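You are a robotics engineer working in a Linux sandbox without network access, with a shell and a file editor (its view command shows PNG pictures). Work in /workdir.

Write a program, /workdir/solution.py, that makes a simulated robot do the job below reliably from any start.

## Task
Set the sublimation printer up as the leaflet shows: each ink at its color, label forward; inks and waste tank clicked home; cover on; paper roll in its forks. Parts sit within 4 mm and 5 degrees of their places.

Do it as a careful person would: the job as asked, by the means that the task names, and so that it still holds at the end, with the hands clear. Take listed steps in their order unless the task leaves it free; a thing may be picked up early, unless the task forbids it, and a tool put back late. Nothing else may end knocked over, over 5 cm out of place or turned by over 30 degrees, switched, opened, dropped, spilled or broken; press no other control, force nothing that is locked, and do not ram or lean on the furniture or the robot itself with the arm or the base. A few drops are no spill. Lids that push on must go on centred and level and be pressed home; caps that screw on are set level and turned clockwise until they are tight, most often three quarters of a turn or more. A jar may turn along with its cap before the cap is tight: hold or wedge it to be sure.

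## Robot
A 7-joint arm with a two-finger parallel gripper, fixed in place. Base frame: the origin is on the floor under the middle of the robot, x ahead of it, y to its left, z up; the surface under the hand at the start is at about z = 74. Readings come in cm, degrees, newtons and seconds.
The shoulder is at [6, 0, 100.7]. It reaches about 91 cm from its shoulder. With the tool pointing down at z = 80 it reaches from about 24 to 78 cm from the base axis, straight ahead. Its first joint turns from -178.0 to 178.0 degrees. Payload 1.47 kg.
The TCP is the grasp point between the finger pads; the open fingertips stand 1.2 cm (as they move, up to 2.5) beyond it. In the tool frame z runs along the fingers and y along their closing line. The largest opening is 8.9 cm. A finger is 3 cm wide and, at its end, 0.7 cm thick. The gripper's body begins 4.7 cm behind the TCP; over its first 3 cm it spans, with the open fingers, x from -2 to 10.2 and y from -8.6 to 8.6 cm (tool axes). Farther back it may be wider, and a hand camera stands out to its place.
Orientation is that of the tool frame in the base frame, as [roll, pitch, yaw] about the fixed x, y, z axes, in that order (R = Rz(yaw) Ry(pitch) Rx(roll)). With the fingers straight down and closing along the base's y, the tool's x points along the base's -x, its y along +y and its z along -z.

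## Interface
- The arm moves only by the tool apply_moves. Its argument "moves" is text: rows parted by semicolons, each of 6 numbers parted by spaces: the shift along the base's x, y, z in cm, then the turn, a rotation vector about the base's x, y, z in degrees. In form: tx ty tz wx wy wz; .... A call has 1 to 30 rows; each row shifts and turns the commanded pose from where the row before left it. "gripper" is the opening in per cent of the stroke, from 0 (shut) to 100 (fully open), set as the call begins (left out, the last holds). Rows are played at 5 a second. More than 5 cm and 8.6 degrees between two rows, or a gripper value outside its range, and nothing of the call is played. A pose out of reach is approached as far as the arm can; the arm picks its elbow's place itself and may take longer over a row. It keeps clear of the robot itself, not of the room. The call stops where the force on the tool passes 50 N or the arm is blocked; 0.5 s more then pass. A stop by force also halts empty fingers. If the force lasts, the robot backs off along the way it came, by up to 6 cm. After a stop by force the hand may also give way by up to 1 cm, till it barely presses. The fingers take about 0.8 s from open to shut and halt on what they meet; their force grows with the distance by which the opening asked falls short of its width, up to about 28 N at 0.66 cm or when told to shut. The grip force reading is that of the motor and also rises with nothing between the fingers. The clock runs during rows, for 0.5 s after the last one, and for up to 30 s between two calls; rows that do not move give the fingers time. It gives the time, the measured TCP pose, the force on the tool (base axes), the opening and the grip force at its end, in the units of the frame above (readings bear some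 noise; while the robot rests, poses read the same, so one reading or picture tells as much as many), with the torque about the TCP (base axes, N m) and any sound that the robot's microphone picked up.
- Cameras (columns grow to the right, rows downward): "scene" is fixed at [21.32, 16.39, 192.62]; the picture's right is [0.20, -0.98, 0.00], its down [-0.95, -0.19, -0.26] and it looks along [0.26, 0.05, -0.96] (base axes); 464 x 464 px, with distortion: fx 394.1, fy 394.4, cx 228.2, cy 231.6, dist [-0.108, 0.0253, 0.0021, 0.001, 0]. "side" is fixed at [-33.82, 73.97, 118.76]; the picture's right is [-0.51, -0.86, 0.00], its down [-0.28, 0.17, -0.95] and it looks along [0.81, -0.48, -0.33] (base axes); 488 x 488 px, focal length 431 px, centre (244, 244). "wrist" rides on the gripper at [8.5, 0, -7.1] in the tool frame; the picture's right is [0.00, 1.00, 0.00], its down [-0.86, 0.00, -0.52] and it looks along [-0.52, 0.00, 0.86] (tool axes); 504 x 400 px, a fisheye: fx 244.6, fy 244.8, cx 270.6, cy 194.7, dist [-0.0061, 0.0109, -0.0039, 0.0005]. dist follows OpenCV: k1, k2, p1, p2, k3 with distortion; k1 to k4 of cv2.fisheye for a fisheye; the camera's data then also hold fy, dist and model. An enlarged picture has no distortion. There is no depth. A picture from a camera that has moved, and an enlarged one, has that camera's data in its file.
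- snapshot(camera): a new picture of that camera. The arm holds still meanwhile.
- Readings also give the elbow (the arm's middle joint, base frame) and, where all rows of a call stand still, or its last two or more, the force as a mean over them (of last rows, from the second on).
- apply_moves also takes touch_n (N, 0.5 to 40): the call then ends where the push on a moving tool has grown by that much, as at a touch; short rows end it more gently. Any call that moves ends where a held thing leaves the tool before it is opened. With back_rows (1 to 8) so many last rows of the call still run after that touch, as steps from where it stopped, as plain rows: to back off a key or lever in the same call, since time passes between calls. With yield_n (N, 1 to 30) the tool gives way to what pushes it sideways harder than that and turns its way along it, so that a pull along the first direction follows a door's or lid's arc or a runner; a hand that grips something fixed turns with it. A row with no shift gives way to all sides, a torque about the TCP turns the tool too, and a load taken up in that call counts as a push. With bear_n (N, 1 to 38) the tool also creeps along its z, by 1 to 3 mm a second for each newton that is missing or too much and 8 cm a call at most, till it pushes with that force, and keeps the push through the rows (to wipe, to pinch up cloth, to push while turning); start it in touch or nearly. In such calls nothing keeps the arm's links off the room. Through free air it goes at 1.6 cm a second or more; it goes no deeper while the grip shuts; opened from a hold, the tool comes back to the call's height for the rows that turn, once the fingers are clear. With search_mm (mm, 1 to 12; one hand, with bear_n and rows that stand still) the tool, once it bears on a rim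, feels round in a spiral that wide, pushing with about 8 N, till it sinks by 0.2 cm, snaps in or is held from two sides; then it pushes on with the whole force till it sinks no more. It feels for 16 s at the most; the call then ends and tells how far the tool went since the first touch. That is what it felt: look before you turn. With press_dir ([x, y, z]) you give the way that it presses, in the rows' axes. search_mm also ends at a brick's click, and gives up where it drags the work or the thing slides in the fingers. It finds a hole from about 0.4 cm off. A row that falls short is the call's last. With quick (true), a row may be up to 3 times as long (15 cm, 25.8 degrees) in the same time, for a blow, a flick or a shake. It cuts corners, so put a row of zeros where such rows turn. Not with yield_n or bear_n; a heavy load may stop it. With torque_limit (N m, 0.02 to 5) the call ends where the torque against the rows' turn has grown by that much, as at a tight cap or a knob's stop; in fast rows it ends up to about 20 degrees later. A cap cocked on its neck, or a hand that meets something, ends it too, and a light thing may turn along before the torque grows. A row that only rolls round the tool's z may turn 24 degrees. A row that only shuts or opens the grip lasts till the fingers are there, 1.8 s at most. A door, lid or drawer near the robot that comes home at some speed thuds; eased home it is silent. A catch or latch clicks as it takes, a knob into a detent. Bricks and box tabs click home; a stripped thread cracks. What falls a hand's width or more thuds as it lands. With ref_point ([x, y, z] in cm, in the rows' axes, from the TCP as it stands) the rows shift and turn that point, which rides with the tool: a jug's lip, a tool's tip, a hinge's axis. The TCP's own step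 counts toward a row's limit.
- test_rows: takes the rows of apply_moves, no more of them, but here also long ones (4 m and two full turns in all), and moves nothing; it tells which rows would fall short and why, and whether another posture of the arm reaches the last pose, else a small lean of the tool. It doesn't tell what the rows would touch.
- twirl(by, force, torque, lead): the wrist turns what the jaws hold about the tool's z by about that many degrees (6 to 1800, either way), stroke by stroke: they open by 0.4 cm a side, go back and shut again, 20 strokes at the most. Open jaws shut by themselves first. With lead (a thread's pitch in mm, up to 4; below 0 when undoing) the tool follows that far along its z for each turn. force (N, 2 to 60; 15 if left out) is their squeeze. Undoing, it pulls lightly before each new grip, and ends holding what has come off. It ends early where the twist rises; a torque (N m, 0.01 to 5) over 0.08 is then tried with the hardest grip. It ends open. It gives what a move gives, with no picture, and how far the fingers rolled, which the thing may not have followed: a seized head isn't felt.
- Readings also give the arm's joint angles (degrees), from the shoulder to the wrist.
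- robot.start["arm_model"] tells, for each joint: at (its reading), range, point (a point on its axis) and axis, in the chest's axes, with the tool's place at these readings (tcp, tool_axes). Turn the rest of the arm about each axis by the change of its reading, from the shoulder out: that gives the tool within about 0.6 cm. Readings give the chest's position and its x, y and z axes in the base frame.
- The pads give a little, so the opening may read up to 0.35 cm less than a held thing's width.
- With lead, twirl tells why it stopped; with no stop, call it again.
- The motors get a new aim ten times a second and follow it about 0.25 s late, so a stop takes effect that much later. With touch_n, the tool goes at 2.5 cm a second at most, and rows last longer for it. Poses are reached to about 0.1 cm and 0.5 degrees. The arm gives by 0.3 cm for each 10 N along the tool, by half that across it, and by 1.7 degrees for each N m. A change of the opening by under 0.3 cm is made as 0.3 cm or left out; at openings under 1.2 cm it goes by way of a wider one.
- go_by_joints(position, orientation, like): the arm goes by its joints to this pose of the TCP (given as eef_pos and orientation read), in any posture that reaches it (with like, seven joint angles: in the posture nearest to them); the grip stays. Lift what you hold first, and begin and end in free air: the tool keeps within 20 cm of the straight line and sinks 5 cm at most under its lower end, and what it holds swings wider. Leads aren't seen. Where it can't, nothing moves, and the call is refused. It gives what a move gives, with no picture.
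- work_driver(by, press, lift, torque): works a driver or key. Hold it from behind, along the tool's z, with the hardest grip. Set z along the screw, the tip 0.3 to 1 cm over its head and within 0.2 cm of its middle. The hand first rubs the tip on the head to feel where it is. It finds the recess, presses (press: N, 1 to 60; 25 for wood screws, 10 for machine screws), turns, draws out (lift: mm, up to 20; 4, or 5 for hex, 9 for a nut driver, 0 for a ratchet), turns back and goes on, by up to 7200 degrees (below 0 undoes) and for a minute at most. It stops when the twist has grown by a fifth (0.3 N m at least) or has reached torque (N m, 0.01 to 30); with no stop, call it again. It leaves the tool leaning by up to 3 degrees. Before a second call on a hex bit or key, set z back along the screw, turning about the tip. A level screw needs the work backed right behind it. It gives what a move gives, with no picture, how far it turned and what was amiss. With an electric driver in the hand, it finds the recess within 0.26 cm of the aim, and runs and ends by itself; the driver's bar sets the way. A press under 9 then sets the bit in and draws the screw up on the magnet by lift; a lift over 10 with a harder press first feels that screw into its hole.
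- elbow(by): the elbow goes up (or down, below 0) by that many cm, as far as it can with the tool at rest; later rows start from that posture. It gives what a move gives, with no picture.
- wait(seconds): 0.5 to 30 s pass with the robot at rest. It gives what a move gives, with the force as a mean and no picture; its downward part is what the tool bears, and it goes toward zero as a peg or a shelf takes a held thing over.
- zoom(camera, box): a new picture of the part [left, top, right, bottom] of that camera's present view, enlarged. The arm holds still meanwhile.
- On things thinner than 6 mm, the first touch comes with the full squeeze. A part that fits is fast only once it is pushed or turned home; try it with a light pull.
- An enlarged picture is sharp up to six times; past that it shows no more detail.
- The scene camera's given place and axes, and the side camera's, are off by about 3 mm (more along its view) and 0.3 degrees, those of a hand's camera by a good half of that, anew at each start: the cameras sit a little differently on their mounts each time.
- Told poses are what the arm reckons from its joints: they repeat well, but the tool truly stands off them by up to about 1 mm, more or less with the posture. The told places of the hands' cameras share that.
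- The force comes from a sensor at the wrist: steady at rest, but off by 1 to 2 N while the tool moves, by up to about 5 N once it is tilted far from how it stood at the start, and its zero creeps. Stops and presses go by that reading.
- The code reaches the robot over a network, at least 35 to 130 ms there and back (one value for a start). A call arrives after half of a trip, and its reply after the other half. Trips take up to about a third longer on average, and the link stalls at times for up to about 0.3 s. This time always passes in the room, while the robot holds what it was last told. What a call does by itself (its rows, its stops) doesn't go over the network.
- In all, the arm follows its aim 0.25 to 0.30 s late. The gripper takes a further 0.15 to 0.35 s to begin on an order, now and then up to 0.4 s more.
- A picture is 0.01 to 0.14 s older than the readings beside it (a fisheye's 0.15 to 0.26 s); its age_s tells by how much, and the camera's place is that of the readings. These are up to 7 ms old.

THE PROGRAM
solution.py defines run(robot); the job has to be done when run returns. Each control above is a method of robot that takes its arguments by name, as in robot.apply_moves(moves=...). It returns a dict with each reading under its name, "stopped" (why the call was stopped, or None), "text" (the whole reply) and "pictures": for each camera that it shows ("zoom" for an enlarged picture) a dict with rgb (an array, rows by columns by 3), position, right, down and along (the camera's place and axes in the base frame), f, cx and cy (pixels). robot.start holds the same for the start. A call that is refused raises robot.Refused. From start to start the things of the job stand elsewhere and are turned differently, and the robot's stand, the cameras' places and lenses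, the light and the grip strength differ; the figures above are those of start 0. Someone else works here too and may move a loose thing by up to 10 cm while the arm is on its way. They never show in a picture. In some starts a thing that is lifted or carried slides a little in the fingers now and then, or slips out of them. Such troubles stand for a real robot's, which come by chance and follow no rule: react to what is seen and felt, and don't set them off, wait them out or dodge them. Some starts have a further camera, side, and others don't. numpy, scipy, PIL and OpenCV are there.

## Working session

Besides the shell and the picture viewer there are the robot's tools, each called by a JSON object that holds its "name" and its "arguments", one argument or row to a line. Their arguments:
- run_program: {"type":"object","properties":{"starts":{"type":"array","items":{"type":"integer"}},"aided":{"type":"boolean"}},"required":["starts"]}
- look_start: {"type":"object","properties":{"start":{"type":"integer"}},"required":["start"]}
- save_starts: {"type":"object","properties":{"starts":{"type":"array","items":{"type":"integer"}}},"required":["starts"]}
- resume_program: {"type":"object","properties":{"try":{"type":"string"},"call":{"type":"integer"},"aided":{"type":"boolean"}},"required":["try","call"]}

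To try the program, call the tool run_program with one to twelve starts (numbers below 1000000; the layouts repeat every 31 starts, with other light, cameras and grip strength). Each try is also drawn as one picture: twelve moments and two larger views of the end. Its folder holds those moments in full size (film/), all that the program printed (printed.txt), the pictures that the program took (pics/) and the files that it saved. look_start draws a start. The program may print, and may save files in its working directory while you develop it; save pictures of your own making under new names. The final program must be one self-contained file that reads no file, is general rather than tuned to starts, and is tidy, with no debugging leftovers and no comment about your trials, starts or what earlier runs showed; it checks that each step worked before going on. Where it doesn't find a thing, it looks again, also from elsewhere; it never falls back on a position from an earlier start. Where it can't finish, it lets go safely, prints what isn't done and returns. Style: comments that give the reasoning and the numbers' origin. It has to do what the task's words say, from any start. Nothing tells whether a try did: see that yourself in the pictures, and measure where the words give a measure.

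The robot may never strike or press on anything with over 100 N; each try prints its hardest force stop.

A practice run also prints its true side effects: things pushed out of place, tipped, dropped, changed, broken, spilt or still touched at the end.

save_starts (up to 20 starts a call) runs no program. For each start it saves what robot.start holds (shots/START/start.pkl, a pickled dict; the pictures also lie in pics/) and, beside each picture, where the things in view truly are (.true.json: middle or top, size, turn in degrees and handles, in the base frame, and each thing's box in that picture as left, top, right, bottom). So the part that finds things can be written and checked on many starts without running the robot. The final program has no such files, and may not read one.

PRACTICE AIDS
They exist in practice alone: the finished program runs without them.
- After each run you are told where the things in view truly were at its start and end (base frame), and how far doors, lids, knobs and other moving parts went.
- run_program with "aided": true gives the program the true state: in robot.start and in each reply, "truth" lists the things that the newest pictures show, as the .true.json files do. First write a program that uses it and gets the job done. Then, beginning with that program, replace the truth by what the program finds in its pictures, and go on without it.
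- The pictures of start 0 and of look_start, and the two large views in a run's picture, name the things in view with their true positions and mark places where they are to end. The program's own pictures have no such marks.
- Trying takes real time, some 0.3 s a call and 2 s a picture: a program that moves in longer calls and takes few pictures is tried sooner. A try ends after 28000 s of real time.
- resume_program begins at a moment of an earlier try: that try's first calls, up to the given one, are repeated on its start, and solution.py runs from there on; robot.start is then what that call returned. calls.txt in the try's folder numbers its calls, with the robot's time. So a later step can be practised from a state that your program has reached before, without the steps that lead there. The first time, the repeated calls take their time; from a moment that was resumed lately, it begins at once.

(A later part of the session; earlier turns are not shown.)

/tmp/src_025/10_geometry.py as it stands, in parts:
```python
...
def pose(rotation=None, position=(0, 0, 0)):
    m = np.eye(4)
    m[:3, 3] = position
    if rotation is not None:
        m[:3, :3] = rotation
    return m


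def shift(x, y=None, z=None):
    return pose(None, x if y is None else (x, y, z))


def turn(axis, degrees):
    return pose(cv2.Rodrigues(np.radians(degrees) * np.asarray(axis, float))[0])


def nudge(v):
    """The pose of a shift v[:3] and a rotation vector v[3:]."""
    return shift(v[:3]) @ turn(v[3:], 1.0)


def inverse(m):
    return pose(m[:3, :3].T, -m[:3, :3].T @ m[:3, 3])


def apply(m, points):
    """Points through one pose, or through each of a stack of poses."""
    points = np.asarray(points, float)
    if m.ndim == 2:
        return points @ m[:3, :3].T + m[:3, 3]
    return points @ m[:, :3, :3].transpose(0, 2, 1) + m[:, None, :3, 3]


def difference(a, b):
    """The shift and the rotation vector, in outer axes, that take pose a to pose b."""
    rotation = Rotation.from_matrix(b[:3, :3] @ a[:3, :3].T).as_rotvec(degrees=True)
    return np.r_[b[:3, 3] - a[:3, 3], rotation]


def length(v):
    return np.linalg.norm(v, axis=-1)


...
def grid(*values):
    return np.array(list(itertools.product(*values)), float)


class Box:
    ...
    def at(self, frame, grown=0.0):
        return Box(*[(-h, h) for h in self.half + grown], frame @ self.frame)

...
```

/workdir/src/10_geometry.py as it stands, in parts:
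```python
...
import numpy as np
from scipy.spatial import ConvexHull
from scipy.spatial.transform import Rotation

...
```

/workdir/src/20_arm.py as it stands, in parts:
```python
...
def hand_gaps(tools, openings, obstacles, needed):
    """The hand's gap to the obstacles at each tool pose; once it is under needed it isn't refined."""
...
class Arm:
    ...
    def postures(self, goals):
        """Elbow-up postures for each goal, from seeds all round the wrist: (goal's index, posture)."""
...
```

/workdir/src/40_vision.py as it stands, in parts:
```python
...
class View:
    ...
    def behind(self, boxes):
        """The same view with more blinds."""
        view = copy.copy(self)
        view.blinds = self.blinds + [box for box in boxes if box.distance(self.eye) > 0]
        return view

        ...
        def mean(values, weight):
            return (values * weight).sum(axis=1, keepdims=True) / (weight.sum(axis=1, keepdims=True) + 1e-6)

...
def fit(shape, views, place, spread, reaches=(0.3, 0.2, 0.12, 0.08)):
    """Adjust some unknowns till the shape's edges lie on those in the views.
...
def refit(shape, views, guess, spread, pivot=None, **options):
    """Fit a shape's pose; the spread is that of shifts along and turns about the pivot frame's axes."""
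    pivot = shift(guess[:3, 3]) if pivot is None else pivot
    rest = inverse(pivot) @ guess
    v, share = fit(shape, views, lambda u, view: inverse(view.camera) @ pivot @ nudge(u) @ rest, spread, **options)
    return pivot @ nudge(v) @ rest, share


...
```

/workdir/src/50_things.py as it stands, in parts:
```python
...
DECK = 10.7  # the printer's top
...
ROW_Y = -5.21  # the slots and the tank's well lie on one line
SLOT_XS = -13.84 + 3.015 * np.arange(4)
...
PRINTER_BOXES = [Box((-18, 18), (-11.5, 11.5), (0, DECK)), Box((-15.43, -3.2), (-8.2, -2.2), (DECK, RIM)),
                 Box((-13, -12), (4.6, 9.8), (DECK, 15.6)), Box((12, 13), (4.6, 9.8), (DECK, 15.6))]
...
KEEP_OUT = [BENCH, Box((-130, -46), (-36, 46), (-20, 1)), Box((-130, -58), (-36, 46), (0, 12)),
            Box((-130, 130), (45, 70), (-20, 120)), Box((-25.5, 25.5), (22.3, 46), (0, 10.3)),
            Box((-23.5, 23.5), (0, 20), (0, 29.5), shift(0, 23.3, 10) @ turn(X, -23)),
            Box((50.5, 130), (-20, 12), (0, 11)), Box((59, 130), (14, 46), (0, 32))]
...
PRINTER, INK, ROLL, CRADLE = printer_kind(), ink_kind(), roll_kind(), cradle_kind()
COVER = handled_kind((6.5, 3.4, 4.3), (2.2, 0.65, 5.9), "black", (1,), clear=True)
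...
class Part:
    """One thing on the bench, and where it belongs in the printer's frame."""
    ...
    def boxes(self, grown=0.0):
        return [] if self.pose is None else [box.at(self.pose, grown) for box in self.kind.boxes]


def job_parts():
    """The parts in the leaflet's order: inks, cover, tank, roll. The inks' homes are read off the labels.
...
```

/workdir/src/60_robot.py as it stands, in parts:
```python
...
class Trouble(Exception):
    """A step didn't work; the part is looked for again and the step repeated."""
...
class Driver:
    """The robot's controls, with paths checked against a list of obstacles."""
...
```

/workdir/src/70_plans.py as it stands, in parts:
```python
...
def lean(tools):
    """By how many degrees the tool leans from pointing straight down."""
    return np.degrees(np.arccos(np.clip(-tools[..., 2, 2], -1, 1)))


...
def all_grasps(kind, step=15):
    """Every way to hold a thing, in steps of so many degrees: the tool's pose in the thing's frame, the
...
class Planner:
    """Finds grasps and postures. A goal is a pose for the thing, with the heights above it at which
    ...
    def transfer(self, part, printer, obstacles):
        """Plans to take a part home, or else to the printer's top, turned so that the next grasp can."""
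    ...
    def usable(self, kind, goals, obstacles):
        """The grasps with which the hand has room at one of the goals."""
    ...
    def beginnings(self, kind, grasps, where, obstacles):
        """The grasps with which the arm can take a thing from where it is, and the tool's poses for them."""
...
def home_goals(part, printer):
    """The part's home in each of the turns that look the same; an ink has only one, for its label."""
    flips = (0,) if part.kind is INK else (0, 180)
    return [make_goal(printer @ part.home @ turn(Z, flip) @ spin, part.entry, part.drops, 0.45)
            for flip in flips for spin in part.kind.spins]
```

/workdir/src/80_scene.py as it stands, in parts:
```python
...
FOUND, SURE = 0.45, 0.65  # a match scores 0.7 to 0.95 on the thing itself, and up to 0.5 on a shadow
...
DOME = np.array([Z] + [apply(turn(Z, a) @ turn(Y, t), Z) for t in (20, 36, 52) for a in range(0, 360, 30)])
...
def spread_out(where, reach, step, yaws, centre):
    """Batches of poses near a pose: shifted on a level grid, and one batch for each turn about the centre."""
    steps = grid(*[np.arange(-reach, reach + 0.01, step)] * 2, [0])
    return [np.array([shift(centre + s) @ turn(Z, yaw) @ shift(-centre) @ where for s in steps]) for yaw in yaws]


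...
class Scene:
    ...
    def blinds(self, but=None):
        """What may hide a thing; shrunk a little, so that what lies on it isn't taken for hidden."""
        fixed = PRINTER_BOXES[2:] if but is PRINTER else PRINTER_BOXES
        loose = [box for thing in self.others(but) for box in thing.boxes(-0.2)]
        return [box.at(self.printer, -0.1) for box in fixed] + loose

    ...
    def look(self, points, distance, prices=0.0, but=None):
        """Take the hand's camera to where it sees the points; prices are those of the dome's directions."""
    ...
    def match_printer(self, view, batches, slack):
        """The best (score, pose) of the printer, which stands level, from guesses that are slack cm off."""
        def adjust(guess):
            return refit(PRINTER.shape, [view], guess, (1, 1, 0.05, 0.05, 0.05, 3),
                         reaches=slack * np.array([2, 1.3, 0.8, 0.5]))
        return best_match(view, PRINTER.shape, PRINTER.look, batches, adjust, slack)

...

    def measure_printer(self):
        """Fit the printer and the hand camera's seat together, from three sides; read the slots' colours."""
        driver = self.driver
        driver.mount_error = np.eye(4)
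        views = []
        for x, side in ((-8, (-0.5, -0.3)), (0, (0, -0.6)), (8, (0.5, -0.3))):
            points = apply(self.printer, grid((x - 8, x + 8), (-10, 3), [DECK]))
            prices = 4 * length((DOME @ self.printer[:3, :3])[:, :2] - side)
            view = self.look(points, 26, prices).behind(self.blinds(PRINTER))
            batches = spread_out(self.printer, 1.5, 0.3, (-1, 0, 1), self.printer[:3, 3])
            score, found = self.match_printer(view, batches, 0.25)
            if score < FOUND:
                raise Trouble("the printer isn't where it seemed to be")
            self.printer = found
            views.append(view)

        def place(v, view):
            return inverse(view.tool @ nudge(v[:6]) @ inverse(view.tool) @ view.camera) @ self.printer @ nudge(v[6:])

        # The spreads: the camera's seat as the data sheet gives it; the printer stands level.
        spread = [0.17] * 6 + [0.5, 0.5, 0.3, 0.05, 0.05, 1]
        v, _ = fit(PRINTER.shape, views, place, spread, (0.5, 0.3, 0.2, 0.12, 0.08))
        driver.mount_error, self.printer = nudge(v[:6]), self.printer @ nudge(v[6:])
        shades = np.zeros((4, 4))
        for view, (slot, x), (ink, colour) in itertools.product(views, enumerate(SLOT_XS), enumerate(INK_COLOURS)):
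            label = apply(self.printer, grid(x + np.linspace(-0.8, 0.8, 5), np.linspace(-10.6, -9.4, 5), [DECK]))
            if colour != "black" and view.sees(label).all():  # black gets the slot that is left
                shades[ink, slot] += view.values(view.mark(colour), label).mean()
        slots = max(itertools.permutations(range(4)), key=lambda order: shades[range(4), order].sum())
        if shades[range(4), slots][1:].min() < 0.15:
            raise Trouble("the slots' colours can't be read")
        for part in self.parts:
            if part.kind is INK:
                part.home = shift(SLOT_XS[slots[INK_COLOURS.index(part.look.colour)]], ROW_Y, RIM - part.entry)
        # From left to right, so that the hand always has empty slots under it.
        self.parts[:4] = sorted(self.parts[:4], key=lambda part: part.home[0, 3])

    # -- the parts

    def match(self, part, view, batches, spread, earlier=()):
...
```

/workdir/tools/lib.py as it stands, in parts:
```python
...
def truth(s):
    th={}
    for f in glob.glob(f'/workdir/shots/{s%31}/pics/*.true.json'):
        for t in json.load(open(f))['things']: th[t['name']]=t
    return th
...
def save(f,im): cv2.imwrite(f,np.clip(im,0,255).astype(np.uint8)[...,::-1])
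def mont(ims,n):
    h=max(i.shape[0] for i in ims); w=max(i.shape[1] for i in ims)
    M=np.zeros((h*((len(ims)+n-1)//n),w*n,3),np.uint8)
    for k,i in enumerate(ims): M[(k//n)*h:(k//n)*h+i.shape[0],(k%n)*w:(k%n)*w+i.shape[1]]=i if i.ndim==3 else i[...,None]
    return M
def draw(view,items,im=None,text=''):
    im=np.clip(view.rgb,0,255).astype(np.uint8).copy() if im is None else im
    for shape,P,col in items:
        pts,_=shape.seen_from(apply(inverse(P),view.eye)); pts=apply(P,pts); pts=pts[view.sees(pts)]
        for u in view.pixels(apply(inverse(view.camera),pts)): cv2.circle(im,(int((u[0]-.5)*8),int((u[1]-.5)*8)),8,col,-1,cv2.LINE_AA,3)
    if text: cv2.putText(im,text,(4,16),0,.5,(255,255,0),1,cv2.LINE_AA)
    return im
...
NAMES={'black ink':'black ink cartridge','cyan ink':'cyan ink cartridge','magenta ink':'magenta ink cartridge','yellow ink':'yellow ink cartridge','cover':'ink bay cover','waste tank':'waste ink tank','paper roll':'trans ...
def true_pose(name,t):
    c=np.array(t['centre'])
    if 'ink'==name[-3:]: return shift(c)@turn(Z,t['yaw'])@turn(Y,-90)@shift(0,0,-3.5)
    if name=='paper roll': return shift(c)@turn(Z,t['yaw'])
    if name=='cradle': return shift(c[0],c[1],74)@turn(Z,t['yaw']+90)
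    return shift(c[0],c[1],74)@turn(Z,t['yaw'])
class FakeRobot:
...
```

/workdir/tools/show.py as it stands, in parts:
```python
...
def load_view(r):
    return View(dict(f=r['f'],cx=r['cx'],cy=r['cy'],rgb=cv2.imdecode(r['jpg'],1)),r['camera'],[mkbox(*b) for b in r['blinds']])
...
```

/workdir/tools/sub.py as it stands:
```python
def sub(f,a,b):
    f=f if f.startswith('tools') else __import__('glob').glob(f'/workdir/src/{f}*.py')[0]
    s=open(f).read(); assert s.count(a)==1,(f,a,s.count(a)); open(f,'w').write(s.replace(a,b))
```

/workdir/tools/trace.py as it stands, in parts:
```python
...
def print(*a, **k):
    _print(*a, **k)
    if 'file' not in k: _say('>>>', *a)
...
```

View /tmp/a.png

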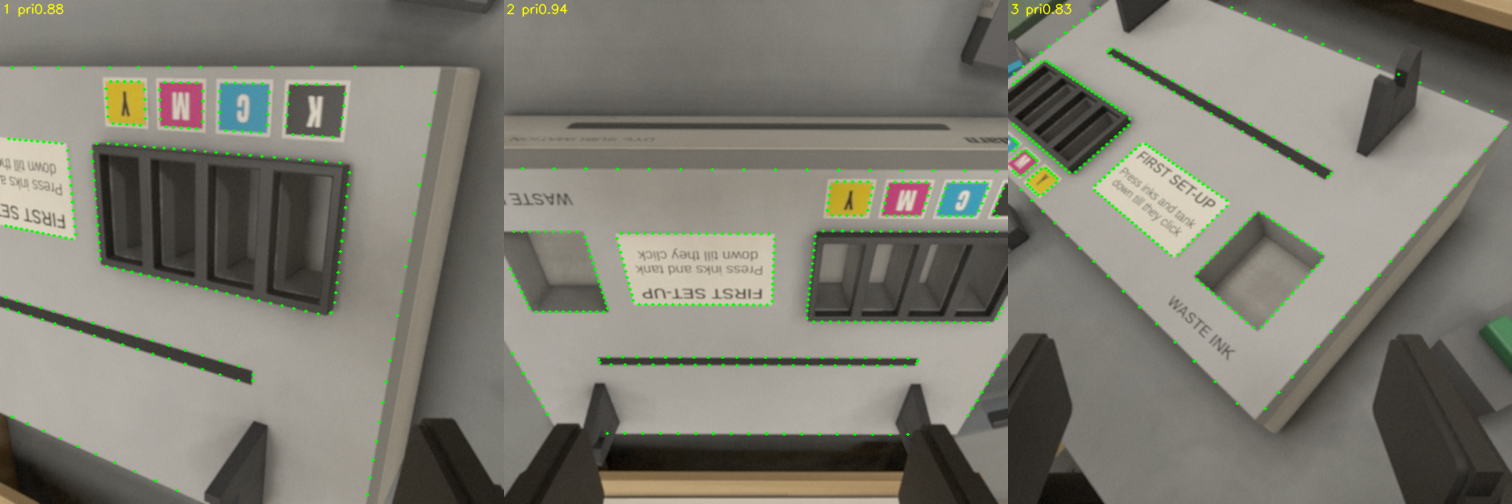

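```bash
cd /workdir; head -14 runs/028_start79/calls.txt | cut -c1-260; ls runs/028_start79 runs/028_start79/pics | head -24; cat runs/028_start79/pics/$(ls runs/028_start79/pics | grep json | sed -n 5p) | head -c 900
```

```text
1 1.1 s wait
2 3.3 s go_by_joints
3 3.4 s zoom
4 7.5 s go_by_joints
5 8.6 s wait
6 8.7 s zoom
7 10.7 s go_by_joints
8 12.2 s go_by_joints
9 13.3 s wait
10 13.4 s zoom
11 15.4 s go_by_joints
12 17.2 s go_by_joints
13 18.7 s go_by_joints
14 19.8 s wait
runs/028_start79:
calls.txt
film
film.png
log.txt
pics
printed.txt
solution.py
views.pkl

runs/028_start79/pics:
000_scene.json
000_scene.png
000_side.json
000_side.png
000_wrist.json
000_wrist.png
003_zoom.json
003_zoom.png
007_zoom.json
007_zoom.png
012_zoom.json
012_zoom.png
018_zoom.json
{"position": [37.0, 17.47, 105.74], "right": [0.0019, 0.8478, -0.5304], "down": [0.9072, 0.2217, 0.3575], "along": [0.4207, -0.4818, -0.7688], "f": 548.8, "cx": 196.2, "cy": 322.0, "age_s": 0.175}
```

```bash
cd /workdir; cat > tools/printer_test.py <<'E'
exec(open('/workdir/tools/show.py').read().split("if __name__")[0])
np.set_printoptions(precision=2,suppress=True,linewidth=200)
MOUNT=Driver(FakeRobot(0)).mount
def data():
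    if os.path.exists('/tmp/pv.pkl'): return pickle.load(open('/tmp/pv.pkl','rb'))
    out=[]
    for r in sorted(glob.glob('/workdir/runs/0[12]*/views.pkl')):
        if int(r.split('/')[-2][:3])<15: continue
        try: V=pickle.load(open(r,'rb'))[1:4]
        except Exception: continue
        if len(V)<3 or not all(v['marks'] and v['marks'][0][0]=='PRINTER' for v in V): continue
        P=V[1]['marks'][0][3]; yaw=45*round(np.degrees(np.arctan2(P[1,0],P[0,0]))/45)
        l=apply(turn(Z,-yaw),P[:3,3]); l=np.array([5*round((l[0]-4)/5)+4, 5*round((l[1]-48.3)/5)+48.3,74])
        out.append((r.split('/')[-2],V,turn(Z,yaw)@shift(l)))
    pickle.dump(out,open('/tmp/pv.pkl','wb')); return out
def views(V,P):
    vs=[]
    for r in V:
        v=load_view(r).behind([b.at(P,-0.1) for b in PRINTER_BOXES[2:]]); v.tool=v.camera@inverse(MOUNT); v.found=r['marks'][0][3]; vs.append(v)
    return vs
def old(vs,spread=[0.17]*6+[0.5,0.5,0.3,0.05,0.05,1]):
    P=vs[-1].found
    def place(v, view): return inverse(view.tool @ nudge(v[:6]) @ inverse(view.tool) @ view.camera) @ P @ nudge(v[6:])
    v,sh=fit(PRINTER.shape,vs,place,spread,(0.5,0.3,0.2,0.12,0.08))
    return v[:6],P@nudge(v[6:]),sh
if __name__=='__main__' and 'printer_test' in sys.argv[0]:
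    for name,V,T in data():
        vs=views(V,T); m,P,sh=old(vs)
        singles=[refit(PRINTER.shape,[v],v.found,(1,1,1,1,1,1),pivot=v.found@shift(0,0,DECK),reaches=(0.3,0.2,0.12,0.08)) for v in vs]
        print(name,difference(np.eye(4),inverse(T)@P)[[0,1,2,5]],'m',m,'%.2f'%sh,'|',*['%s %.2f'%(difference(shift(0,0,DECK),inverse(T)@p@shift(0,0,DECK))[:3],s) for p,s in singles])
E
python tools/printer_test.py
```

```text
015_start1 [-0.07 -0.01  0.04 -0.15] m [ 0.16 -0.04 -0.27  0.06  0.16  0.23] 0.96 | [ 0.12  0.01 -0.36] 0.94 [-0.17  0.26 -0.15] 1.00 [-0.3   0.07 -0.09] 0.97
015_start10 [ 0.   -0.05  0.06 -0.05] m [ 0.3  -0.08 -0.27  0.04  0.06 -0.06] 0.89 | [ 0.07  0.34 -0.3 ] 0.95 [ 0.17  0.36 -0.15] 0.96 [ 0.03  0.03 -0.28] 0.92
015_start4 [-0.05  0.   -0.    0.1 ] m [ 0.1  -0.16 -0.25  0.18  0.13 -0.16] 1.00 | [ 0.14 -0.12 -0.35] 1.00 [-0.21  0.1  -0.34] 0.99 [-0.23 -0.1  -0.21] 1.00
015_start9 [-0.03  0.08  0.14  0.07] m [-0.11  0.08 -0.02 -0.05  0.09 -0.07] 0.89 | [ 0.   -0.07  0.1 ] 0.81 [0.07 0.02 0.09] 0.91 [0.08 0.16 0.19] 1.00
016_start10 [ 0.01  0.   -0.01 -0.07] m [ 0.24 -0.07 -0.21  0.02  0.06 -0.04] 0.89 | [ 0.07  0.34 -0.3 ] 0.95 [ 0.14  0.34 -0.16] 0.96 [ 0.03  0.05 -0.27] 0.94
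016_start11 [-0.03 -0.06 -0.   -0.17] m [ 0.09  0.04  0.07 -0.1   0.01 -0.03] 0.99 | [ 0.11 -0.03  0.06] 0.98 [-0.01 -0.15 -0.08] 1.00 [-0.06 -0.2   0.06] 1.00
016_start13 [-0.04 -0.03  0.02  0.13] m [-0.08 -0.02 -0.1   0.05 -0.09 -0.12] 0.99 | [-0.08 -0.05 -0.16] 0.99 [-0.09 -0.08 -0.1 ] 1.00 [ 0.03 -0.1  -0.07] 1.00
016_start2 [ 0.1   0.03 -0.18 -0.16] m [ 0.2  -0.13 -0.03 -0.    0.01 -0.  ] 0.90 | [ 0.15  0.29 -0.22] 0.84 [-0.04  0.25 -0.16] 0.93 [-0.12 -0.05 -0.19] 1.00
016_start3 [ 0.02  0.02 -0.02 -0.04] m [-0.02 -0.17 -0.14 -0.05 -0.05  0.22] 0.87 | [ 0.21 -0.   -0.04] 0.86 [-0.17 -0.01 -0.14] 0.89 [-0.12 -0.12 -0.14] 0.80
016_start7 [-0.04  0.01 -0.21  0.04] m [ 0.11 -0.08 -0.17 -0.1   0.1   0.06] 0.87 | [ 0.25  0.29 -0.47] 0.84 [-0.14  0.17 -0.35] 0.94 [-0.21  0.1  -0.32] 0.86
017_start0 [-0.17  0.02  0.1   0.17] m [-0.09 -0.08  0.08  0.07  0.01 -0.14] 0.96 | [-0.24 -0.04  0.03] 0.95 [-0.26 -0.09  0.19] 1.00 [-0.15 -0.13  0.22] 0.99
017_start15 [ 0.02 -0.07  0.06 -0.2 ] m [-0.1  -0.24 -0.17  0.07  0.03  0.06] 0.94 | [-0.18  0.1  -0.12] 0.99 [-0.26  0.12 -0.05] 0.98 [0.1  0.22 0.1 ] 0.98
017_start26 [-0.01 -0.02  0.16 -0.05] m [-0.05  0.07 -0.09  0.02  0.13 -0.03] 0.92 | [ 0.06 -0.06  0.1 ] 0.84 [ 0.05 -0.    0.06] 0.97 [0.02 0.05 0.17] 1.00
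017_start6 [ 0.04 -0.09  0.09 -0.11] m [-0.07 -0.16  0.04 -0.03  0.03 -0.03] 0.98 | [-0.12 -0.12  0.07] 0.98 [-0.12 -0.11  0.07] 0.98 [0.18 0.05 0.18] 0.95
017_start7 [-0.07  0.   -0.25  0.04] m [ 0.12 -0.06 -0.12 -0.12  0.07  0.06] 0.91 | [ 0.24  0.25 -0.47] 0.81 [-0.13  0.16 -0.35] 0.94 [-0.21  0.1  -0.32] 0.86
017_start8 [-0.01 -0.07  0.09 -0.06] m [ 0.03  0.04  0.1  -0.09  0.12  0.06] 0.92 | [ 0.08 -0.05  0.19] 0.88 [-0.02 -0.17  0.04] 0.87 [-0.04 -0.21  0.14] 1.00
020_start11 [-0.03 -0.03 -0.02 -0.17] m [ 0.1   0.05  0.08 -0.09 -0.02 -0.01] 1.00 | [ 0.13 -0.01  0.04] 0.98 [-0.02 -0.15 -0.08] 1.00 [-0.07 -0.18  0.06] 1.00
020_start17 [ 0.04 -0.09 -0.04 -0.33] m [-0.16 -0.13 -0.2   0.01 -0.04 -0.03] 0.93 | [ 0.11 -0.23 -0.33] 0.96 [-0.07 -0.2  -0.27] 0.99 [0.03 0.18 0.07] 0.93
020_start18 [-0.08 -0.03 -0.03 -0.05] m [ 0.14 -0.02 -0.29 -0.02 -0.06  0.03] 0.98 | [ 0.09  0.15 -0.34] 0.99 [-0.04  0.2  -0.31] 0.99 [-0.18  0.09 -0.23] 0.99
020_start19 [ 0.16 -0.09 -0.05  0.06] m [-0.12 -0.05  0.1   0.04  0.04 -0.08] 0.95 | [-0.05 -0.14  0.08] 0.97 [ 0.16 -0.2  -0.04] 0.98 [ 0.27 -0.17 -0.  ] 1.00
020_start20 [-0.05 -0.   -0.04  0.06] m [ 0.23 -0.02 -0.25 -0.02  0.13  0.15] 0.94 | [ 0.26  0.32 -0.3 ] 0.93 [-0.02  0.15 -0.42] 1.00 [-0.19 -0.03 -0.37] 1.00
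020_start21 [-0.06 -0.03  0.08 -0.16] m [ 0.11  0.12  0.07 -0.07  0.06  0.11] 0.84 | [0.09 0.15 0.14] 0.96 [ 0.14 -0.02  0.12] 0.94 [-0.05 -0.27  0.09] 0.91
020_start22 [-0.03 -0.06  0.01 -0.07] m [ 0.04  0.   -0.01 -0.24  0.15  0.07] 0.97 | [-0.08  0.01 -0.15] 0.99 [ 0.08 -0.   -0.04] 0.99 [ 0.01 -0.17 -0.02] 1.00
020_start8 [-0.01 -0.03  0.04 -0.15] m [ 0.    0.09  0.14 -0.05  0.16  0.11] 0.91 | [ 0.08 -0.05  0.2 ] 0.84 [-0.04 -0.21  0.04] 0.84 [-0.04 -0.21  0.15] 0.99
023_start12 [ 0.02 -0.04  0.01  0.03] m [-0.04 -0.25 -0.09  0.01  0.08  0.05] 0.94 | [-0.16  0.17 -0.08] 0.93 [-0.27 -0.05 -0.01] 1.00 [-0.17 -0.24 -0.04] 0.97
023_start14 [ 0.07 -0.2   0.08 -0.09] m [ 0.   -0.2  -0.15  0.18 -0.25  0.05] 0.98 | [-0.09 -0.01 -0.21] 0.96 [0.21 0.06 0.16] 1.00 [ 0.28 -0.03  0.  ] 1.00
023_start16 [ 0.07 -0.03 -0.02 -0.13] m [-0.03 -0.19 -0.04 -0.12 -0.    0.05] 0.98 | [-0.05 -0.02 -0.14] 1.00 [-0.07  0.09 -0.04] 0.98 [0.14 0.07 0.05] 0.97
023_start23 [ 0.01  0.05  0.03 -0.04] m [-0.1   0.12 -0.02 -0.01  0.07 -0.01] 1.00 | [ 0.03 -0.09 -0.  ] 0.99 [-0.14  0.04  0.03] 1.00 [-0.1   0.08  0.16] 0.99
023_start24 [-0.   -0.01  0.03 -0.07] m [-0.07 -0.09 -0.02 -0.11 -0.02  0.13] 0.96 | [-0.08  0.02 -0.04] 0.96 [-0.12  0.01 -0.01] 0.98 [-0.01 -0.    0.17] 0.93
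023_start25 [-0.01 -0.02  0.06 -0.04] m [ 0.04  0.03  0.05 -0.14 -0.15  0.01] 0.98 | [0.05 0.01 0.1 ] 0.91 [ 0.08 -0.01  0.08] 0.99 [-0.   -0.12  0.19] 0.98
024_start37 [-0.06  0.03  0.01  0.16] m [ 0.04  0.06 -0.08  0.1  -0.12 -0.21] 0.98 | [ 0.04  0.01 -0.13] 0.95 [ 0.01  0.08 -0.1 ] 1.00 [-0.08  0.05  0.02] 1.00
024_start38 [-0.03  0.04 -0.13  0.08] m [ 0.14 -0.01 -0.15 -0.04  0.   -0.03] 0.90 | [ 0.27  0.25 -0.38] 0.89 [-0.06  0.23 -0.25] 0.98 [-0.15  0.18 -0.23] 0.88
024_start58 [-0.01 -0.01 -0.11 -0.17] m [ 0.18  0.08 -0.48 -0.02 -0.07  0.05] 0.94 | [ 0.42  0.18 -0.5 ] 0.96 [ 0.02  0.33 -0.55] 1.00 [-0.14  0.22 -0.53] 0.99
024_start59 [ 0.01  0.19 -0.02 -0.14] m [-0.11 -0.11  0.18 -0.2   0.29  0.05] 0.94 | [-0.08  0.14  0.01] 0.94 [-0.05  0.12  0.12] 0.92 [0.06 0.05 0.19] 1.00
024_start60 [ 0.04 -0.01  0.19 -0.08] m [-0.18  0.    0.22 -0.02  0.03  0.02] 0.95 | [-0.15 -0.14  0.36] 0.93 [ 0.05 -0.21  0.37] 0.98 [ 0.24 -0.1   0.44] 1.00
024_start61 [-0.    0.01 -0.01  0.02] m [ 0.1  -0.26 -0.08  0.21  0.04  0.14] 0.87 | [-0.13  0.2  -0.41] 0.86 [-0.34  0.15 -0.06] 0.95 [ 0.23  0.21 -0.16] 0.90
026_start35 [ 0.04  0.   -0.14 -0.03] m [ 0.05 -0.01 -0.21 -0.03  0.12  0.03] 0.84 | [ 0.15  0.08 -0.3 ] 0.79 [ 0.07  0.18 -0.35] 0.85 [-0.08  0.06 -0.34] 1.00
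026_start40 [-0.02  0.   -0.03  0.11] m [-0.    0.18 -0.42  0.09  0.08 -0.16] 0.90 | [ 0.26 -0.09 -0.42] 0.86 [ 0.14  0.12 -0.43] 0.94 [-0.03  0.29 -0.35] 1.00
026_start5 [-0.04  0.02 -0.03 -0.04] m [ 0.2   0.06 -0.2   0.04  0.   -0.04] 0.87 | [ 0.27  0.22 -0.3 ] 0.85 [-0.04  0.09 -0.31] 0.90 [-0.21  0.05 -0.27] 0.99
026_start57 [ 0.   -0.03  0.19  0.03] m [-0.16  0.02  0.02 -0.09  0.06 -0.02] 0.98 | [-0.07 -0.16  0.2 ] 0.97 [ 0.05 -0.13  0.16] 1.00 [ 0.15 -0.02  0.27] 1.00
027_start62 [-0.02 -0.08  0.11 -0.23] m [ 0.03 -0.07 -0.32 -0.01 -0.12  0.35] 1.00 | [ 0.02  0.02 -0.24] 1.00 [-0.18  0.   -0.19] 1.00 [-0.14 -0.12 -0.2 ] 0.98
027_start63 [-0.01 -0.   -0.03  0.  ] m [0.01 0.04 0.15 0.14 0.09 0.17] 0.99 | [-0.02  0.04  0.13] 1.00 [ 0.02 -0.11  0.01] 1.00 [ 0.05 -0.15  0.01] 1.00
027_start64 [ 0.1  -0.06  0.18 -0.03] m [-0.05 -0.08 -0.01  0.07  0.05 -0.07] 0.99 | [-0.01 -0.02  0.17] 1.00 [ 0.01 -0.07  0.16] 1.00 [ 0.14 -0.15  0.15] 1.00
027_start65 [ 0.04 -0.14  0.15 -0.22] m [ 0.05 -0.11  0.02  0.09 -0.03  0.08] 0.99 | [ 0.07 -0.27  0.16] 0.96 [-0.11 -0.1   0.19] 1.00 [-0.09 -0.23  0.2 ] 0.98
027_start72 [ 0.04 -0.02  0.09 -0.17] m [-0.3  -0.01 -0.03 -0.01 -0.02 -0.02] 0.98 | [-0.14 -0.2  -0.05] 0.94 [-0.19 -0.21  0.03] 0.99 [-0.07  0.08  0.39] 0.98
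027_start75 [-0.13  0.01  0.12  0.12] m [ 0.16  0.13 -0.31  0.05 -0.01 -0.18] 0.98 | [ 0.14  0.06 -0.22] 1.00 [-0.06  0.25 -0.18] 1.00 [-0.17  0.26 -0.1 ] 0.94
028_start70 [ 0.   -0.08  0.01 -0.18] m [-0.12  0.05  0.21 -0.13  0.05 -0.08] 0.98 | [ 0.   -0.22  0.17] 0.94 [-0.04 -0.22  0.16] 1.00 [ 0.03 -0.18  0.29] 1.00
028_start73 [-0.03  0.02  0.05 -0.02] m [ 0.14  0.06 -0.23  0.06  0.16  0.08] 0.96 | [ 0.21  0.22 -0.18] 0.95 [-0.07  0.15 -0.26] 1.00 [-0.2   0.04 -0.2 ] 1.00
028_start77 [ 0.02  0.03  0.04 -0.14] m [ 0.04 -0.13  0.04 -0.03  0.19  0.06] 0.96 | [-0.07  0.17 -0.  ] 0.96 [-0.    0.17  0.14] 0.97 [ 0.17  0.01 -0.01] 0.92
028_start79 [ 0.14 -0.33  0.16  0.08] m [-0.03  0.07 -0.24  0.06  0.25 -0.11] 0.54 | [ 0.35  0.18 -0.02] 0.90 [0.21 0.2  0.03] 0.88 [-0.08 -0.25 -0.12] 0.86
028_start80 [-0.14  0.03  0.02  0.15] m [ 0.18  0.02 -0.12 -0.05  0.12  0.05] 0.96 | [-0.03  0.31 -0.12] 0.99 [ 0.02  0.23 -0.1 ] 0.98 [-0.14 -0.05 -0.17] 0.95
028_start81 [ 0.07  0.09  0.02 -0.09] m [-0.04 -0.31  0.05 -0.02  0.11  0.12] 0.99 | [ 0.1  -0.17 -0.07] 0.99 [-0.17 -0.09 -0.06] 0.99 [ 0.04 -0.24  0.01] 1.00
```

```bash
cd /workdir; cat > /tmp/q.py <<'E'
exec(open('/workdir/tools/printer_test.py').read().split("if __name__=='__main__' and 'printer_test")[0])
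name,V,T=[d for d in data() if d[0]=='028_start79'][0]
vs=views(V,T); ims=[]
for v in vs:
    print(difference(np.eye(4),inverse(T)@v.tool))
    for g in (v.found,T):
        p,s=refit(PRINTER.shape,[v],g,(1,1,1,1,1,1),pivot=g@shift(0,0,DECK),reaches=(0.5,0.3,0.2,0.12,0.08,0.08))
        print('   ',difference(shift(0,0,DECK),inverse(T)@p@shift(0,0,DECK)),s)
v=vs[2]
im=cv2.imdecode(V[2]['jpg'],1)
a=draw(v,[(PRINTER.shape,T,(255,0,0))],im.copy()); b=draw(v,[(PRINTER.shape,p,(0,255,0))],im.copy())
save('/tmp/a.png',mont([cv2.resize(x,None,fx=1.8,fy=1.8,interpolation=cv2.INTER_CUBIC) for x in (a,b)],2))
E
python /tmp/q.py; for f in runs/028_start79/pics/0{07,12,18}_zoom.json; do cat $f; echo; done
```

```text
[ -17.3    -3.59   25.13 -109.4   113.04  -38.  ]
    [ 0.36  0.18 -0.02  0.43 -0.2  -0.11] 0.8932806324110671
    [ 0.36  0.18 -0.01  0.43 -0.16 -0.1 ] 0.9011857707509882
[   0.27   -8.81   26.91 -120.36  120.5    13.37]
    [ 0.21  0.19  0.03  0.29 -0.08 -0.27] 0.8753993610223643
    [ 0.21  0.19  0.03  0.28 -0.08 -0.27] 0.8722044728434505
[  18.99  -11.68   21.06  -54.06 -109.63  -14.81]
    [-0.08 -0.25 -0.12 -0.75 -0.1   0.06] 0.8525641025641025
    [-0.08 -0.25 -0.12 -0.75 -0.1   0.06] 0.8525641025641025
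{"position": [37.0, 17.47, 105.74], "right": [0.0019, 0.8478, -0.5304], "down": [0.9072, 0.2217, 0.3575], "along": [0.4207, -0.4818, -0.7688], "f": 548.8, "cx": 196.2, "cy": 322.0, "age_s": 0.175}
{"position": [29.64, -4.23, 105.78], "right": [0.0018, 1.0, -0.0019], "down": [0.7199, -0.0, 0.6941], "along": [0.6941, -0.0026, -0.7198], "f": 400.3, "cx": 253.3, "cy": 353.9, "age_s": 0.183}
{"position": [37.23, -25.49, 105.74], "right": [0.679, -0.7057, -0.2023], "down": [-0.7075, -0.5555, -0.4369], "along": [0.196, 0.4398, -0.8765], "f": 409.3, "cx": 220.5, "cy": 262.5, "age_s": 0.183}
```

View /tmp/a.png

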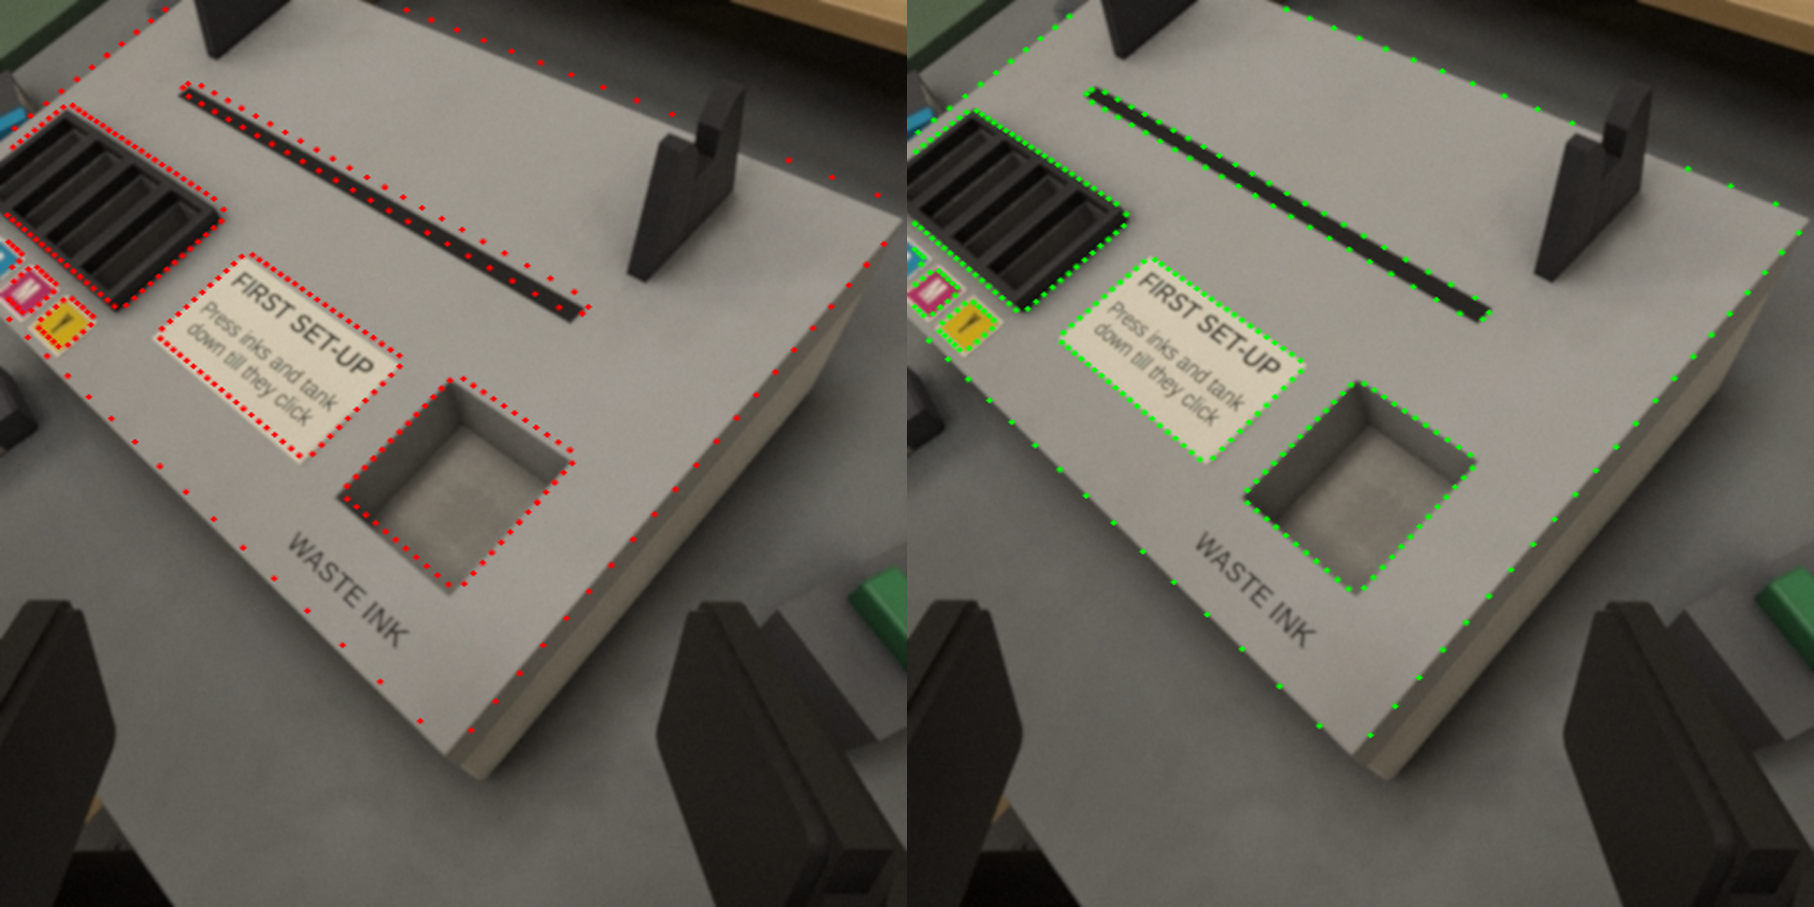

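```bash
cd /workdir; cat > /tmp/q.py <<'E'
exec(open('/workdir/tools/printer_test.py').read().split("if __name__=='__main__' and 'printer_test")[0])
from scipy.optimize import least_squares
def new(vs,spread):
    P=vs[-1].found; spread=np.array(spread)
    def place(v, view): return inverse(view.tool @ nudge(v[:6]) @ inverse(view.tool) @ view.camera) @ P @ nudge(v[6:])
    pts=[grid((x-8,x+8),(-10,3),[DECK]) for x in (-8,0,8)]
    own=[refit(PRINTER.shape,[v],v.found,(1,1,1,1,1,1),pivot=v.found@shift(0,0,DECK))[0] for v in vs]
    def misses(v): return np.concatenate([v/spread]+[(apply(place(v,view),p)-apply(inverse(view.camera)@o,p)).ravel()/0.1 for view,p,o in zip(vs,pts,own)])
    v0=least_squares(misses,np.zeros(12)).x
    res=np.abs(misses(v0)[12:]).max()*0.1
    v,sh=fit(PRINTER.shape,vs,lambda u,view:place(v0+u,view),spread,(0.2,0.12,0.08))
    return P@nudge(v0[6:]),P@nudge((v0+v)[6:]),sh,res,v0[:6]
E=[]
for name,V,T in data():
    vs=views(V,T); e=lambda P:difference(shift(0,-5,DECK),inverse(T)@P@shift(0,-5,DECK))[[0,1,2,5]]
    row=[e(old(vs)[1])]
    for spread in ([0.17]*6+[0.5,0.5,0.3,0.05,0.05,1],[0.2]*3+[0.2]*3+[1,1,0.15,0.02,0.02,1]):
        a,b,sh,res,m=new(vs,spread); row+=[e(a),e(b)]
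    E.append(row)
    if np.abs(np.array(row)[:,:2]).max()>0.15 or sh<0.85: print(name,*row,'%.2f %.2f'%(sh,res),m)
E=np.array(E); print(np.sqrt((E**2).mean(0))); print(np.abs(E).max(0))
E
python /tmp/q.py
```

```text
016_start7 [-0.05  0.02 -0.21  0.04] [ 0.09 -0.02 -0.27  0.07] [ 0.   -0.01 -0.11  0.1 ] [ 0.1  -0.03 -0.28  0.1 ] [ 0.   -0.01 -0.16  0.13] 0.84 0.19 [ 0.21 -0.17 -0.19 -0.05  0.11 -0.02]
017_start0 [-0.16  0.02  0.1   0.17] [-0.08 -0.01  0.13  0.07] [-0.15  0.02  0.1   0.18] [-0.07  0.    0.15  0.09] [-0.15  0.02  0.09  0.2 ] 0.95 0.09 [-0.05 -0.18  0.01  0.01 -0.01 -0.05]
020_start19 [ 0.15 -0.08 -0.05  0.06] [ 0.11 -0.07  0.01 -0.03] [ 0.15 -0.08 -0.05  0.06] [ 0.11 -0.06  0.01 -0.03] [ 0.15 -0.08 -0.03  0.08] 0.95 0.11 [-0.13 -0.06  0.05  0.01 -0.06 -0.  ]
020_start20 [-0.06  0.01 -0.04  0.06] [ 0.01  0.13 -0.18 -0.12] [-0.06  0.01 -0.03  0.03] [ 0.01  0.15 -0.21 -0.16] [-0.06  0.01 -0.04  0.  ] 0.94 0.12 [ 0.15  0.07 -0.13 -0.09  0.16  0.13]
020_start21 [-0.07 -0.03  0.08 -0.16] [-0.03 -0.06  0.14 -0.25] [-0.07 -0.04  0.09 -0.19] [-0.03 -0.04  0.13 -0.26] [-0.07 -0.04  0.09 -0.2 ] 0.85 0.13 [ 0.08  0.1   0.01 -0.06  0.12  0.09]
023_start14 [ 0.07 -0.21  0.08 -0.09] [ 0.11 -0.14  0.01 -0.27] [ 0.07 -0.21  0.08 -0.12] [ 0.1  -0.15  0.02 -0.28] [ 0.07 -0.21  0.08 -0.12] 0.98 0.10 [-0.1  -0.18 -0.09  0.04 -0.08  0.09]
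024_start58 [-0.02  0.   -0.11 -0.17] [ 0.14  0.28 -0.23 -0.18] [ 0.03  0.06 -0.05 -0.21] [ 0.17  0.33 -0.27 -0.19] [ 0.03  0.07 -0.06 -0.22] 0.98 0.07 [ 0.07 -0.23 -0.25  0.02 -0.02  0.04]
024_start59 [ 0.    0.18 -0.02 -0.14] [ 0.07  0.18 -0.   -0.09] [ 0.01  0.19 -0.02 -0.14] [ 0.08  0.18  0.01 -0.09] [ 0.01  0.19 -0.02 -0.15] 0.94 0.08 [ 0.02 -0.09  0.14 -0.07  0.11 -0.02]
026_start35 [ 0.03  0.   -0.14 -0.03] [ 0.03  0.02 -0.29 -0.12] [ 0.03  0.   -0.14 -0.04] [ 0.03  0.02 -0.3  -0.13] [ 0.03  0.   -0.16 -0.08] 0.85 0.07 [ 0.09  0.06 -0.08  0.01  0.04  0.02]
028_start79 [ 0.14 -0.33  0.16  0.08] [ 0.09 -0.08  0.13 -0.23] [ 0.05 -0.09  0.12 -0.1 ] [ 0.08 -0.06  0.1  -0.23] [ 0.05 -0.09  0.12 -0.09] 0.84 0.13 [ 0.16  0.1  -0.18 -0.11  0.2  -0.03]
[[0.06 0.07 0.1  0.12]
 [0.06 0.08 0.13 0.16]
 [0.05 0.06 0.09 0.14]
 [0.06 0.09 0.15 0.17]
 [0.05 0.06 0.1  0.15]]
[[0.16 0.33 0.25 0.33]
 [0.14 0.28 0.35 0.41]
 [0.15 0.21 0.19 0.37]
 [0.17 0.33 0.38 0.43]
 [0.15 0.21 0.22 0.38]]
```

```bash
cd /workdir; cat > /tmp/e1.py <<'E'
exec(open('/workdir/tools/sub.py').read())
sub('10','from scipy.spatial import ConvexHull\n','from scipy.optimize import least_squares\nfrom scipy.spatial import ConvexHull\n')
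s=open('/workdir/src/80_scene.py').read()
a=s.index('    def measure_printer(self):'); b=s.index('        shades = np.zeros((4, 4))')
s=s[:a]+'''    def measure_printer(self):
        """Fit the printer and the hand camera's seat together, from three sides."""
        driver = self.driver
        driver.mount_error = np.eye(4)
        views, sightings = [], []
        for x, side in ((-8, (-0.5, -0.3)), (0, (0, -0.6)), (8, (0.5, -0.3))):
            corners = grid((x - 8, x + 8), (-10, 3), [DECK])
            prices = 4 * length((DOME @ self.printer[:3, :3])[:, :2] - side)
            view = self.look(apply(self.printer, corners), 26, prices).behind(self.blinds(PRINTER))
            batches = spread_out(self.printer, 1.5, 0.3, (-1, 0, 1), self.printer[:3, 3])
            score, found = self.match_printer(view, batches, 0.25)
            if score < FOUND:
                raise Trouble("the printer isn't where it seemed to be")
            self.printer = found
            alone, _ = refit(PRINTER.shape, [view], found, np.ones(6), found @ shift(0, 0, DECK))
            views.append(view)
            sightings.append((view, corners, apply(inverse(view.camera) @ alone, corners)))

        def place(v, view):
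            return inverse(view.tool @ nudge(v[:6]) @ inverse(view.tool) @ view.camera) @ self.printer @ nudge(v[6:])

        def misses(v):
            """In standard deviations; each view places its corners to about 1 mm."""
            return np.concatenate([v / spread] + [(apply(place(v, view), corners) - seen).ravel() / 0.1
                                                  for view, corners, seen in sightings])

        # The spreads: the camera's seat as the data sheet gives it; the printer stands level.
        spread = np.array([0.17] * 6 + [0.5, 0.5, 0.3, 0.05, 0.05, 1])
        # The printer's lines lie 2 mm apart, so the views must first agree roughly, or the wrong ones are paired.
        rough = least_squares(misses, np.zeros(12)).x
        fine, share = fit(PRINTER.shape, views, lambda v, view: place(rough + v, view), spread, (0.2, 0.12, 0.08))
        if share < 0.6:
            raise Trouble("the views of the printer don't agree")
        driver.mount_error, self.printer = nudge((rough + fine)[:6]), self.printer @ nudge((rough + fine)[6:])
        self.read_slots(views)

    def read_slots(self, views):
        """Give each ink the slot whose label has its colour."""
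'''+s[b:]
open('/workdir/src/80_scene.py','w').write(s)
E
python /tmp/e1.py; grep -n "self.printer = None\|self.printer, \|printer is None" src/80_scene.py src/90_job.py | head -20
cat > /tmp/c.py <<'E'
exec(open('/workdir/tools/lib.py').read())
np.set_printoptions(precision=2,suppress=True,linewidth=200)
def setup(s,name,c,yaw,P):
    th=truth(s); d=Driver(FakeRobot(s%31)); pl=Planner(d)
    parts=job_parts(); cr=Part('cradle',CRADLE)
    for i in range(4): parts[i].home=shift(SLOT_XS[i],ROW_Y,7.6)
    for p in parts+[cr]: p.pose=true_pose(p.name,th[NAMES[p.name]]) if NAMES[p.name] in th else None
    for p in parts:
        if p.name==name: break
        p.pose=P@p.home
    p.pose=true_pose(name,dict(centre=c,yaw=yaw))
    obs=[b.at(P) for b in PRINTER_BOXES+KEEP_OUT]+[b for o in parts+[cr] if o is not p for b in o.boxes()]
    return d,pl,p,obs
if __name__=='__main__':
  for s,c,yaw,P in ((70,(47.7,59.5,0),-31,shift(58.2,31.3,74)@turn(Z,-45)),(77,(40.2,77.4,0),-78,shift(47.6,34.9,74)@turn(Z,-45))):
    d,pl,p,obs=setup(s,'cover',c,yaw,P); t=time.time()
    print(s,'shoulder',apply(inverse(P),d.arm.shoulder),'dist',length((p.pose[:3,3]-d.arm.shoulder)[:2]))
    plans=pl.transfer(p,P,obs); print(len(plans),time.time()-t)
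    b=pl.beginnings(COVER,all_grasps(COVER),p.pose,obs); print('beginnings',len(b[0]),sorted({(w,int(l),f) for w,l,f in zip(b[1],lean(b[4]).round(),b[3])}))
    u=pl.usable(COVER,home_goals(p,P),obs); print('usable',sorted({(w,int(l)) for w,l in zip(u[1],lean(u[0]).round())}))
    g=all_grasps(COVER,4); st=p.pose@g[0]; ok=lean(st)<68; idx=np.flatnonzero(ok); room=np.zeros(len(idx))
    for w in np.unique(g[1]): m=g[1][idx]==w; room[m]=hand_gaps(st[idx[m]],[w,w+1.6],obs,0.25)
    idx=idx[room>=.25]; i,q=d.arm.postures(st[idx]); r=idx[np.unique(i)]
    print('reachable',len(idx),len(r),sorted({(float(w),int(l)) for w,l in zip(g[1][r],lean(st[r]).round())}))
E
python /tmp/c.py | sed 's/np.float64//g; s/np.int64//g'
```

```text
src/80_scene.py:64:        self.printer = None
src/80_scene.py:84:        return [box.at(self.printer, -0.1) for box in fixed] + loose
src/80_scene.py:90:        if self.printer is None:
src/80_scene.py:97:            points = apply(self.printer, grid(np.arange(-45, 51, 6), np.arange(-22, 23, 5.5), [2]))
src/80_scene.py:156:            view = self.look(apply(self.printer, corners), 26, prices).behind(self.blinds(PRINTER))
src/80_scene.py:157:            batches = spread_out(self.printer, 1.5, 0.3, (-1, 0, 1), self.printer[:3, 3])
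src/80_scene.py:188:            label = apply(self.printer, grid(x + np.linspace(-0.8, 0.8, 5), np.linspace(-10.6, -9.4, 5), [DECK]))
src/80_scene.py:239:        return [apply(self.printer, level) for level in levels]
src/80_scene.py:255:        solids = [box.at(self.printer, -0.3) for box in PRINTER_BOXES + KEEP_OUT]
src/80_scene.py:294:        view = driver.zoom("scene", apply(self.printer, grid((-20, 20), (-13, 13), [DECK])))
src/80_scene.py:295:        batches = spread_out(self.printer, 1.5, 0.3, [0], self.printer[:3, 3])
src/80_scene.py:298:            self.printer = None
src/80_scene.py:303:        views = [driver.zoom("scene", apply(self.printer, ring + middle)) for middle in middles]
src/80_scene.py:330:            points = apply(self.printer, grid((x - 9, x + 9), (y - 5, y + 5), [1 if x or y else DECK + 1]))
src/90_job.py:226:                    if scene.printer is None:
70 shoulder [-14.79 -59.05  26.71] dist 72.66244767030629
0 30.498512268066406
beginnings 0 []
usable [((1.3), 0), ((1.3), 15), ((6.8), 0), ((6.8), 15), ((6.8), 30), ((6.8), 45), ((6.8), 60)]
reachable 6788 0 []
77 shoulder [ -4.72 -54.09  26.69] dist 84.62425302476828
0 10.944088220596313
beginnings 0 []
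usable [((1.3), 0), ((1.3), 15), ((6.8), 0), ((6.8), 15), ((6.8), 30), ((6.8), 45), ((6.8), 60)]
reachable 6718 0 []
```

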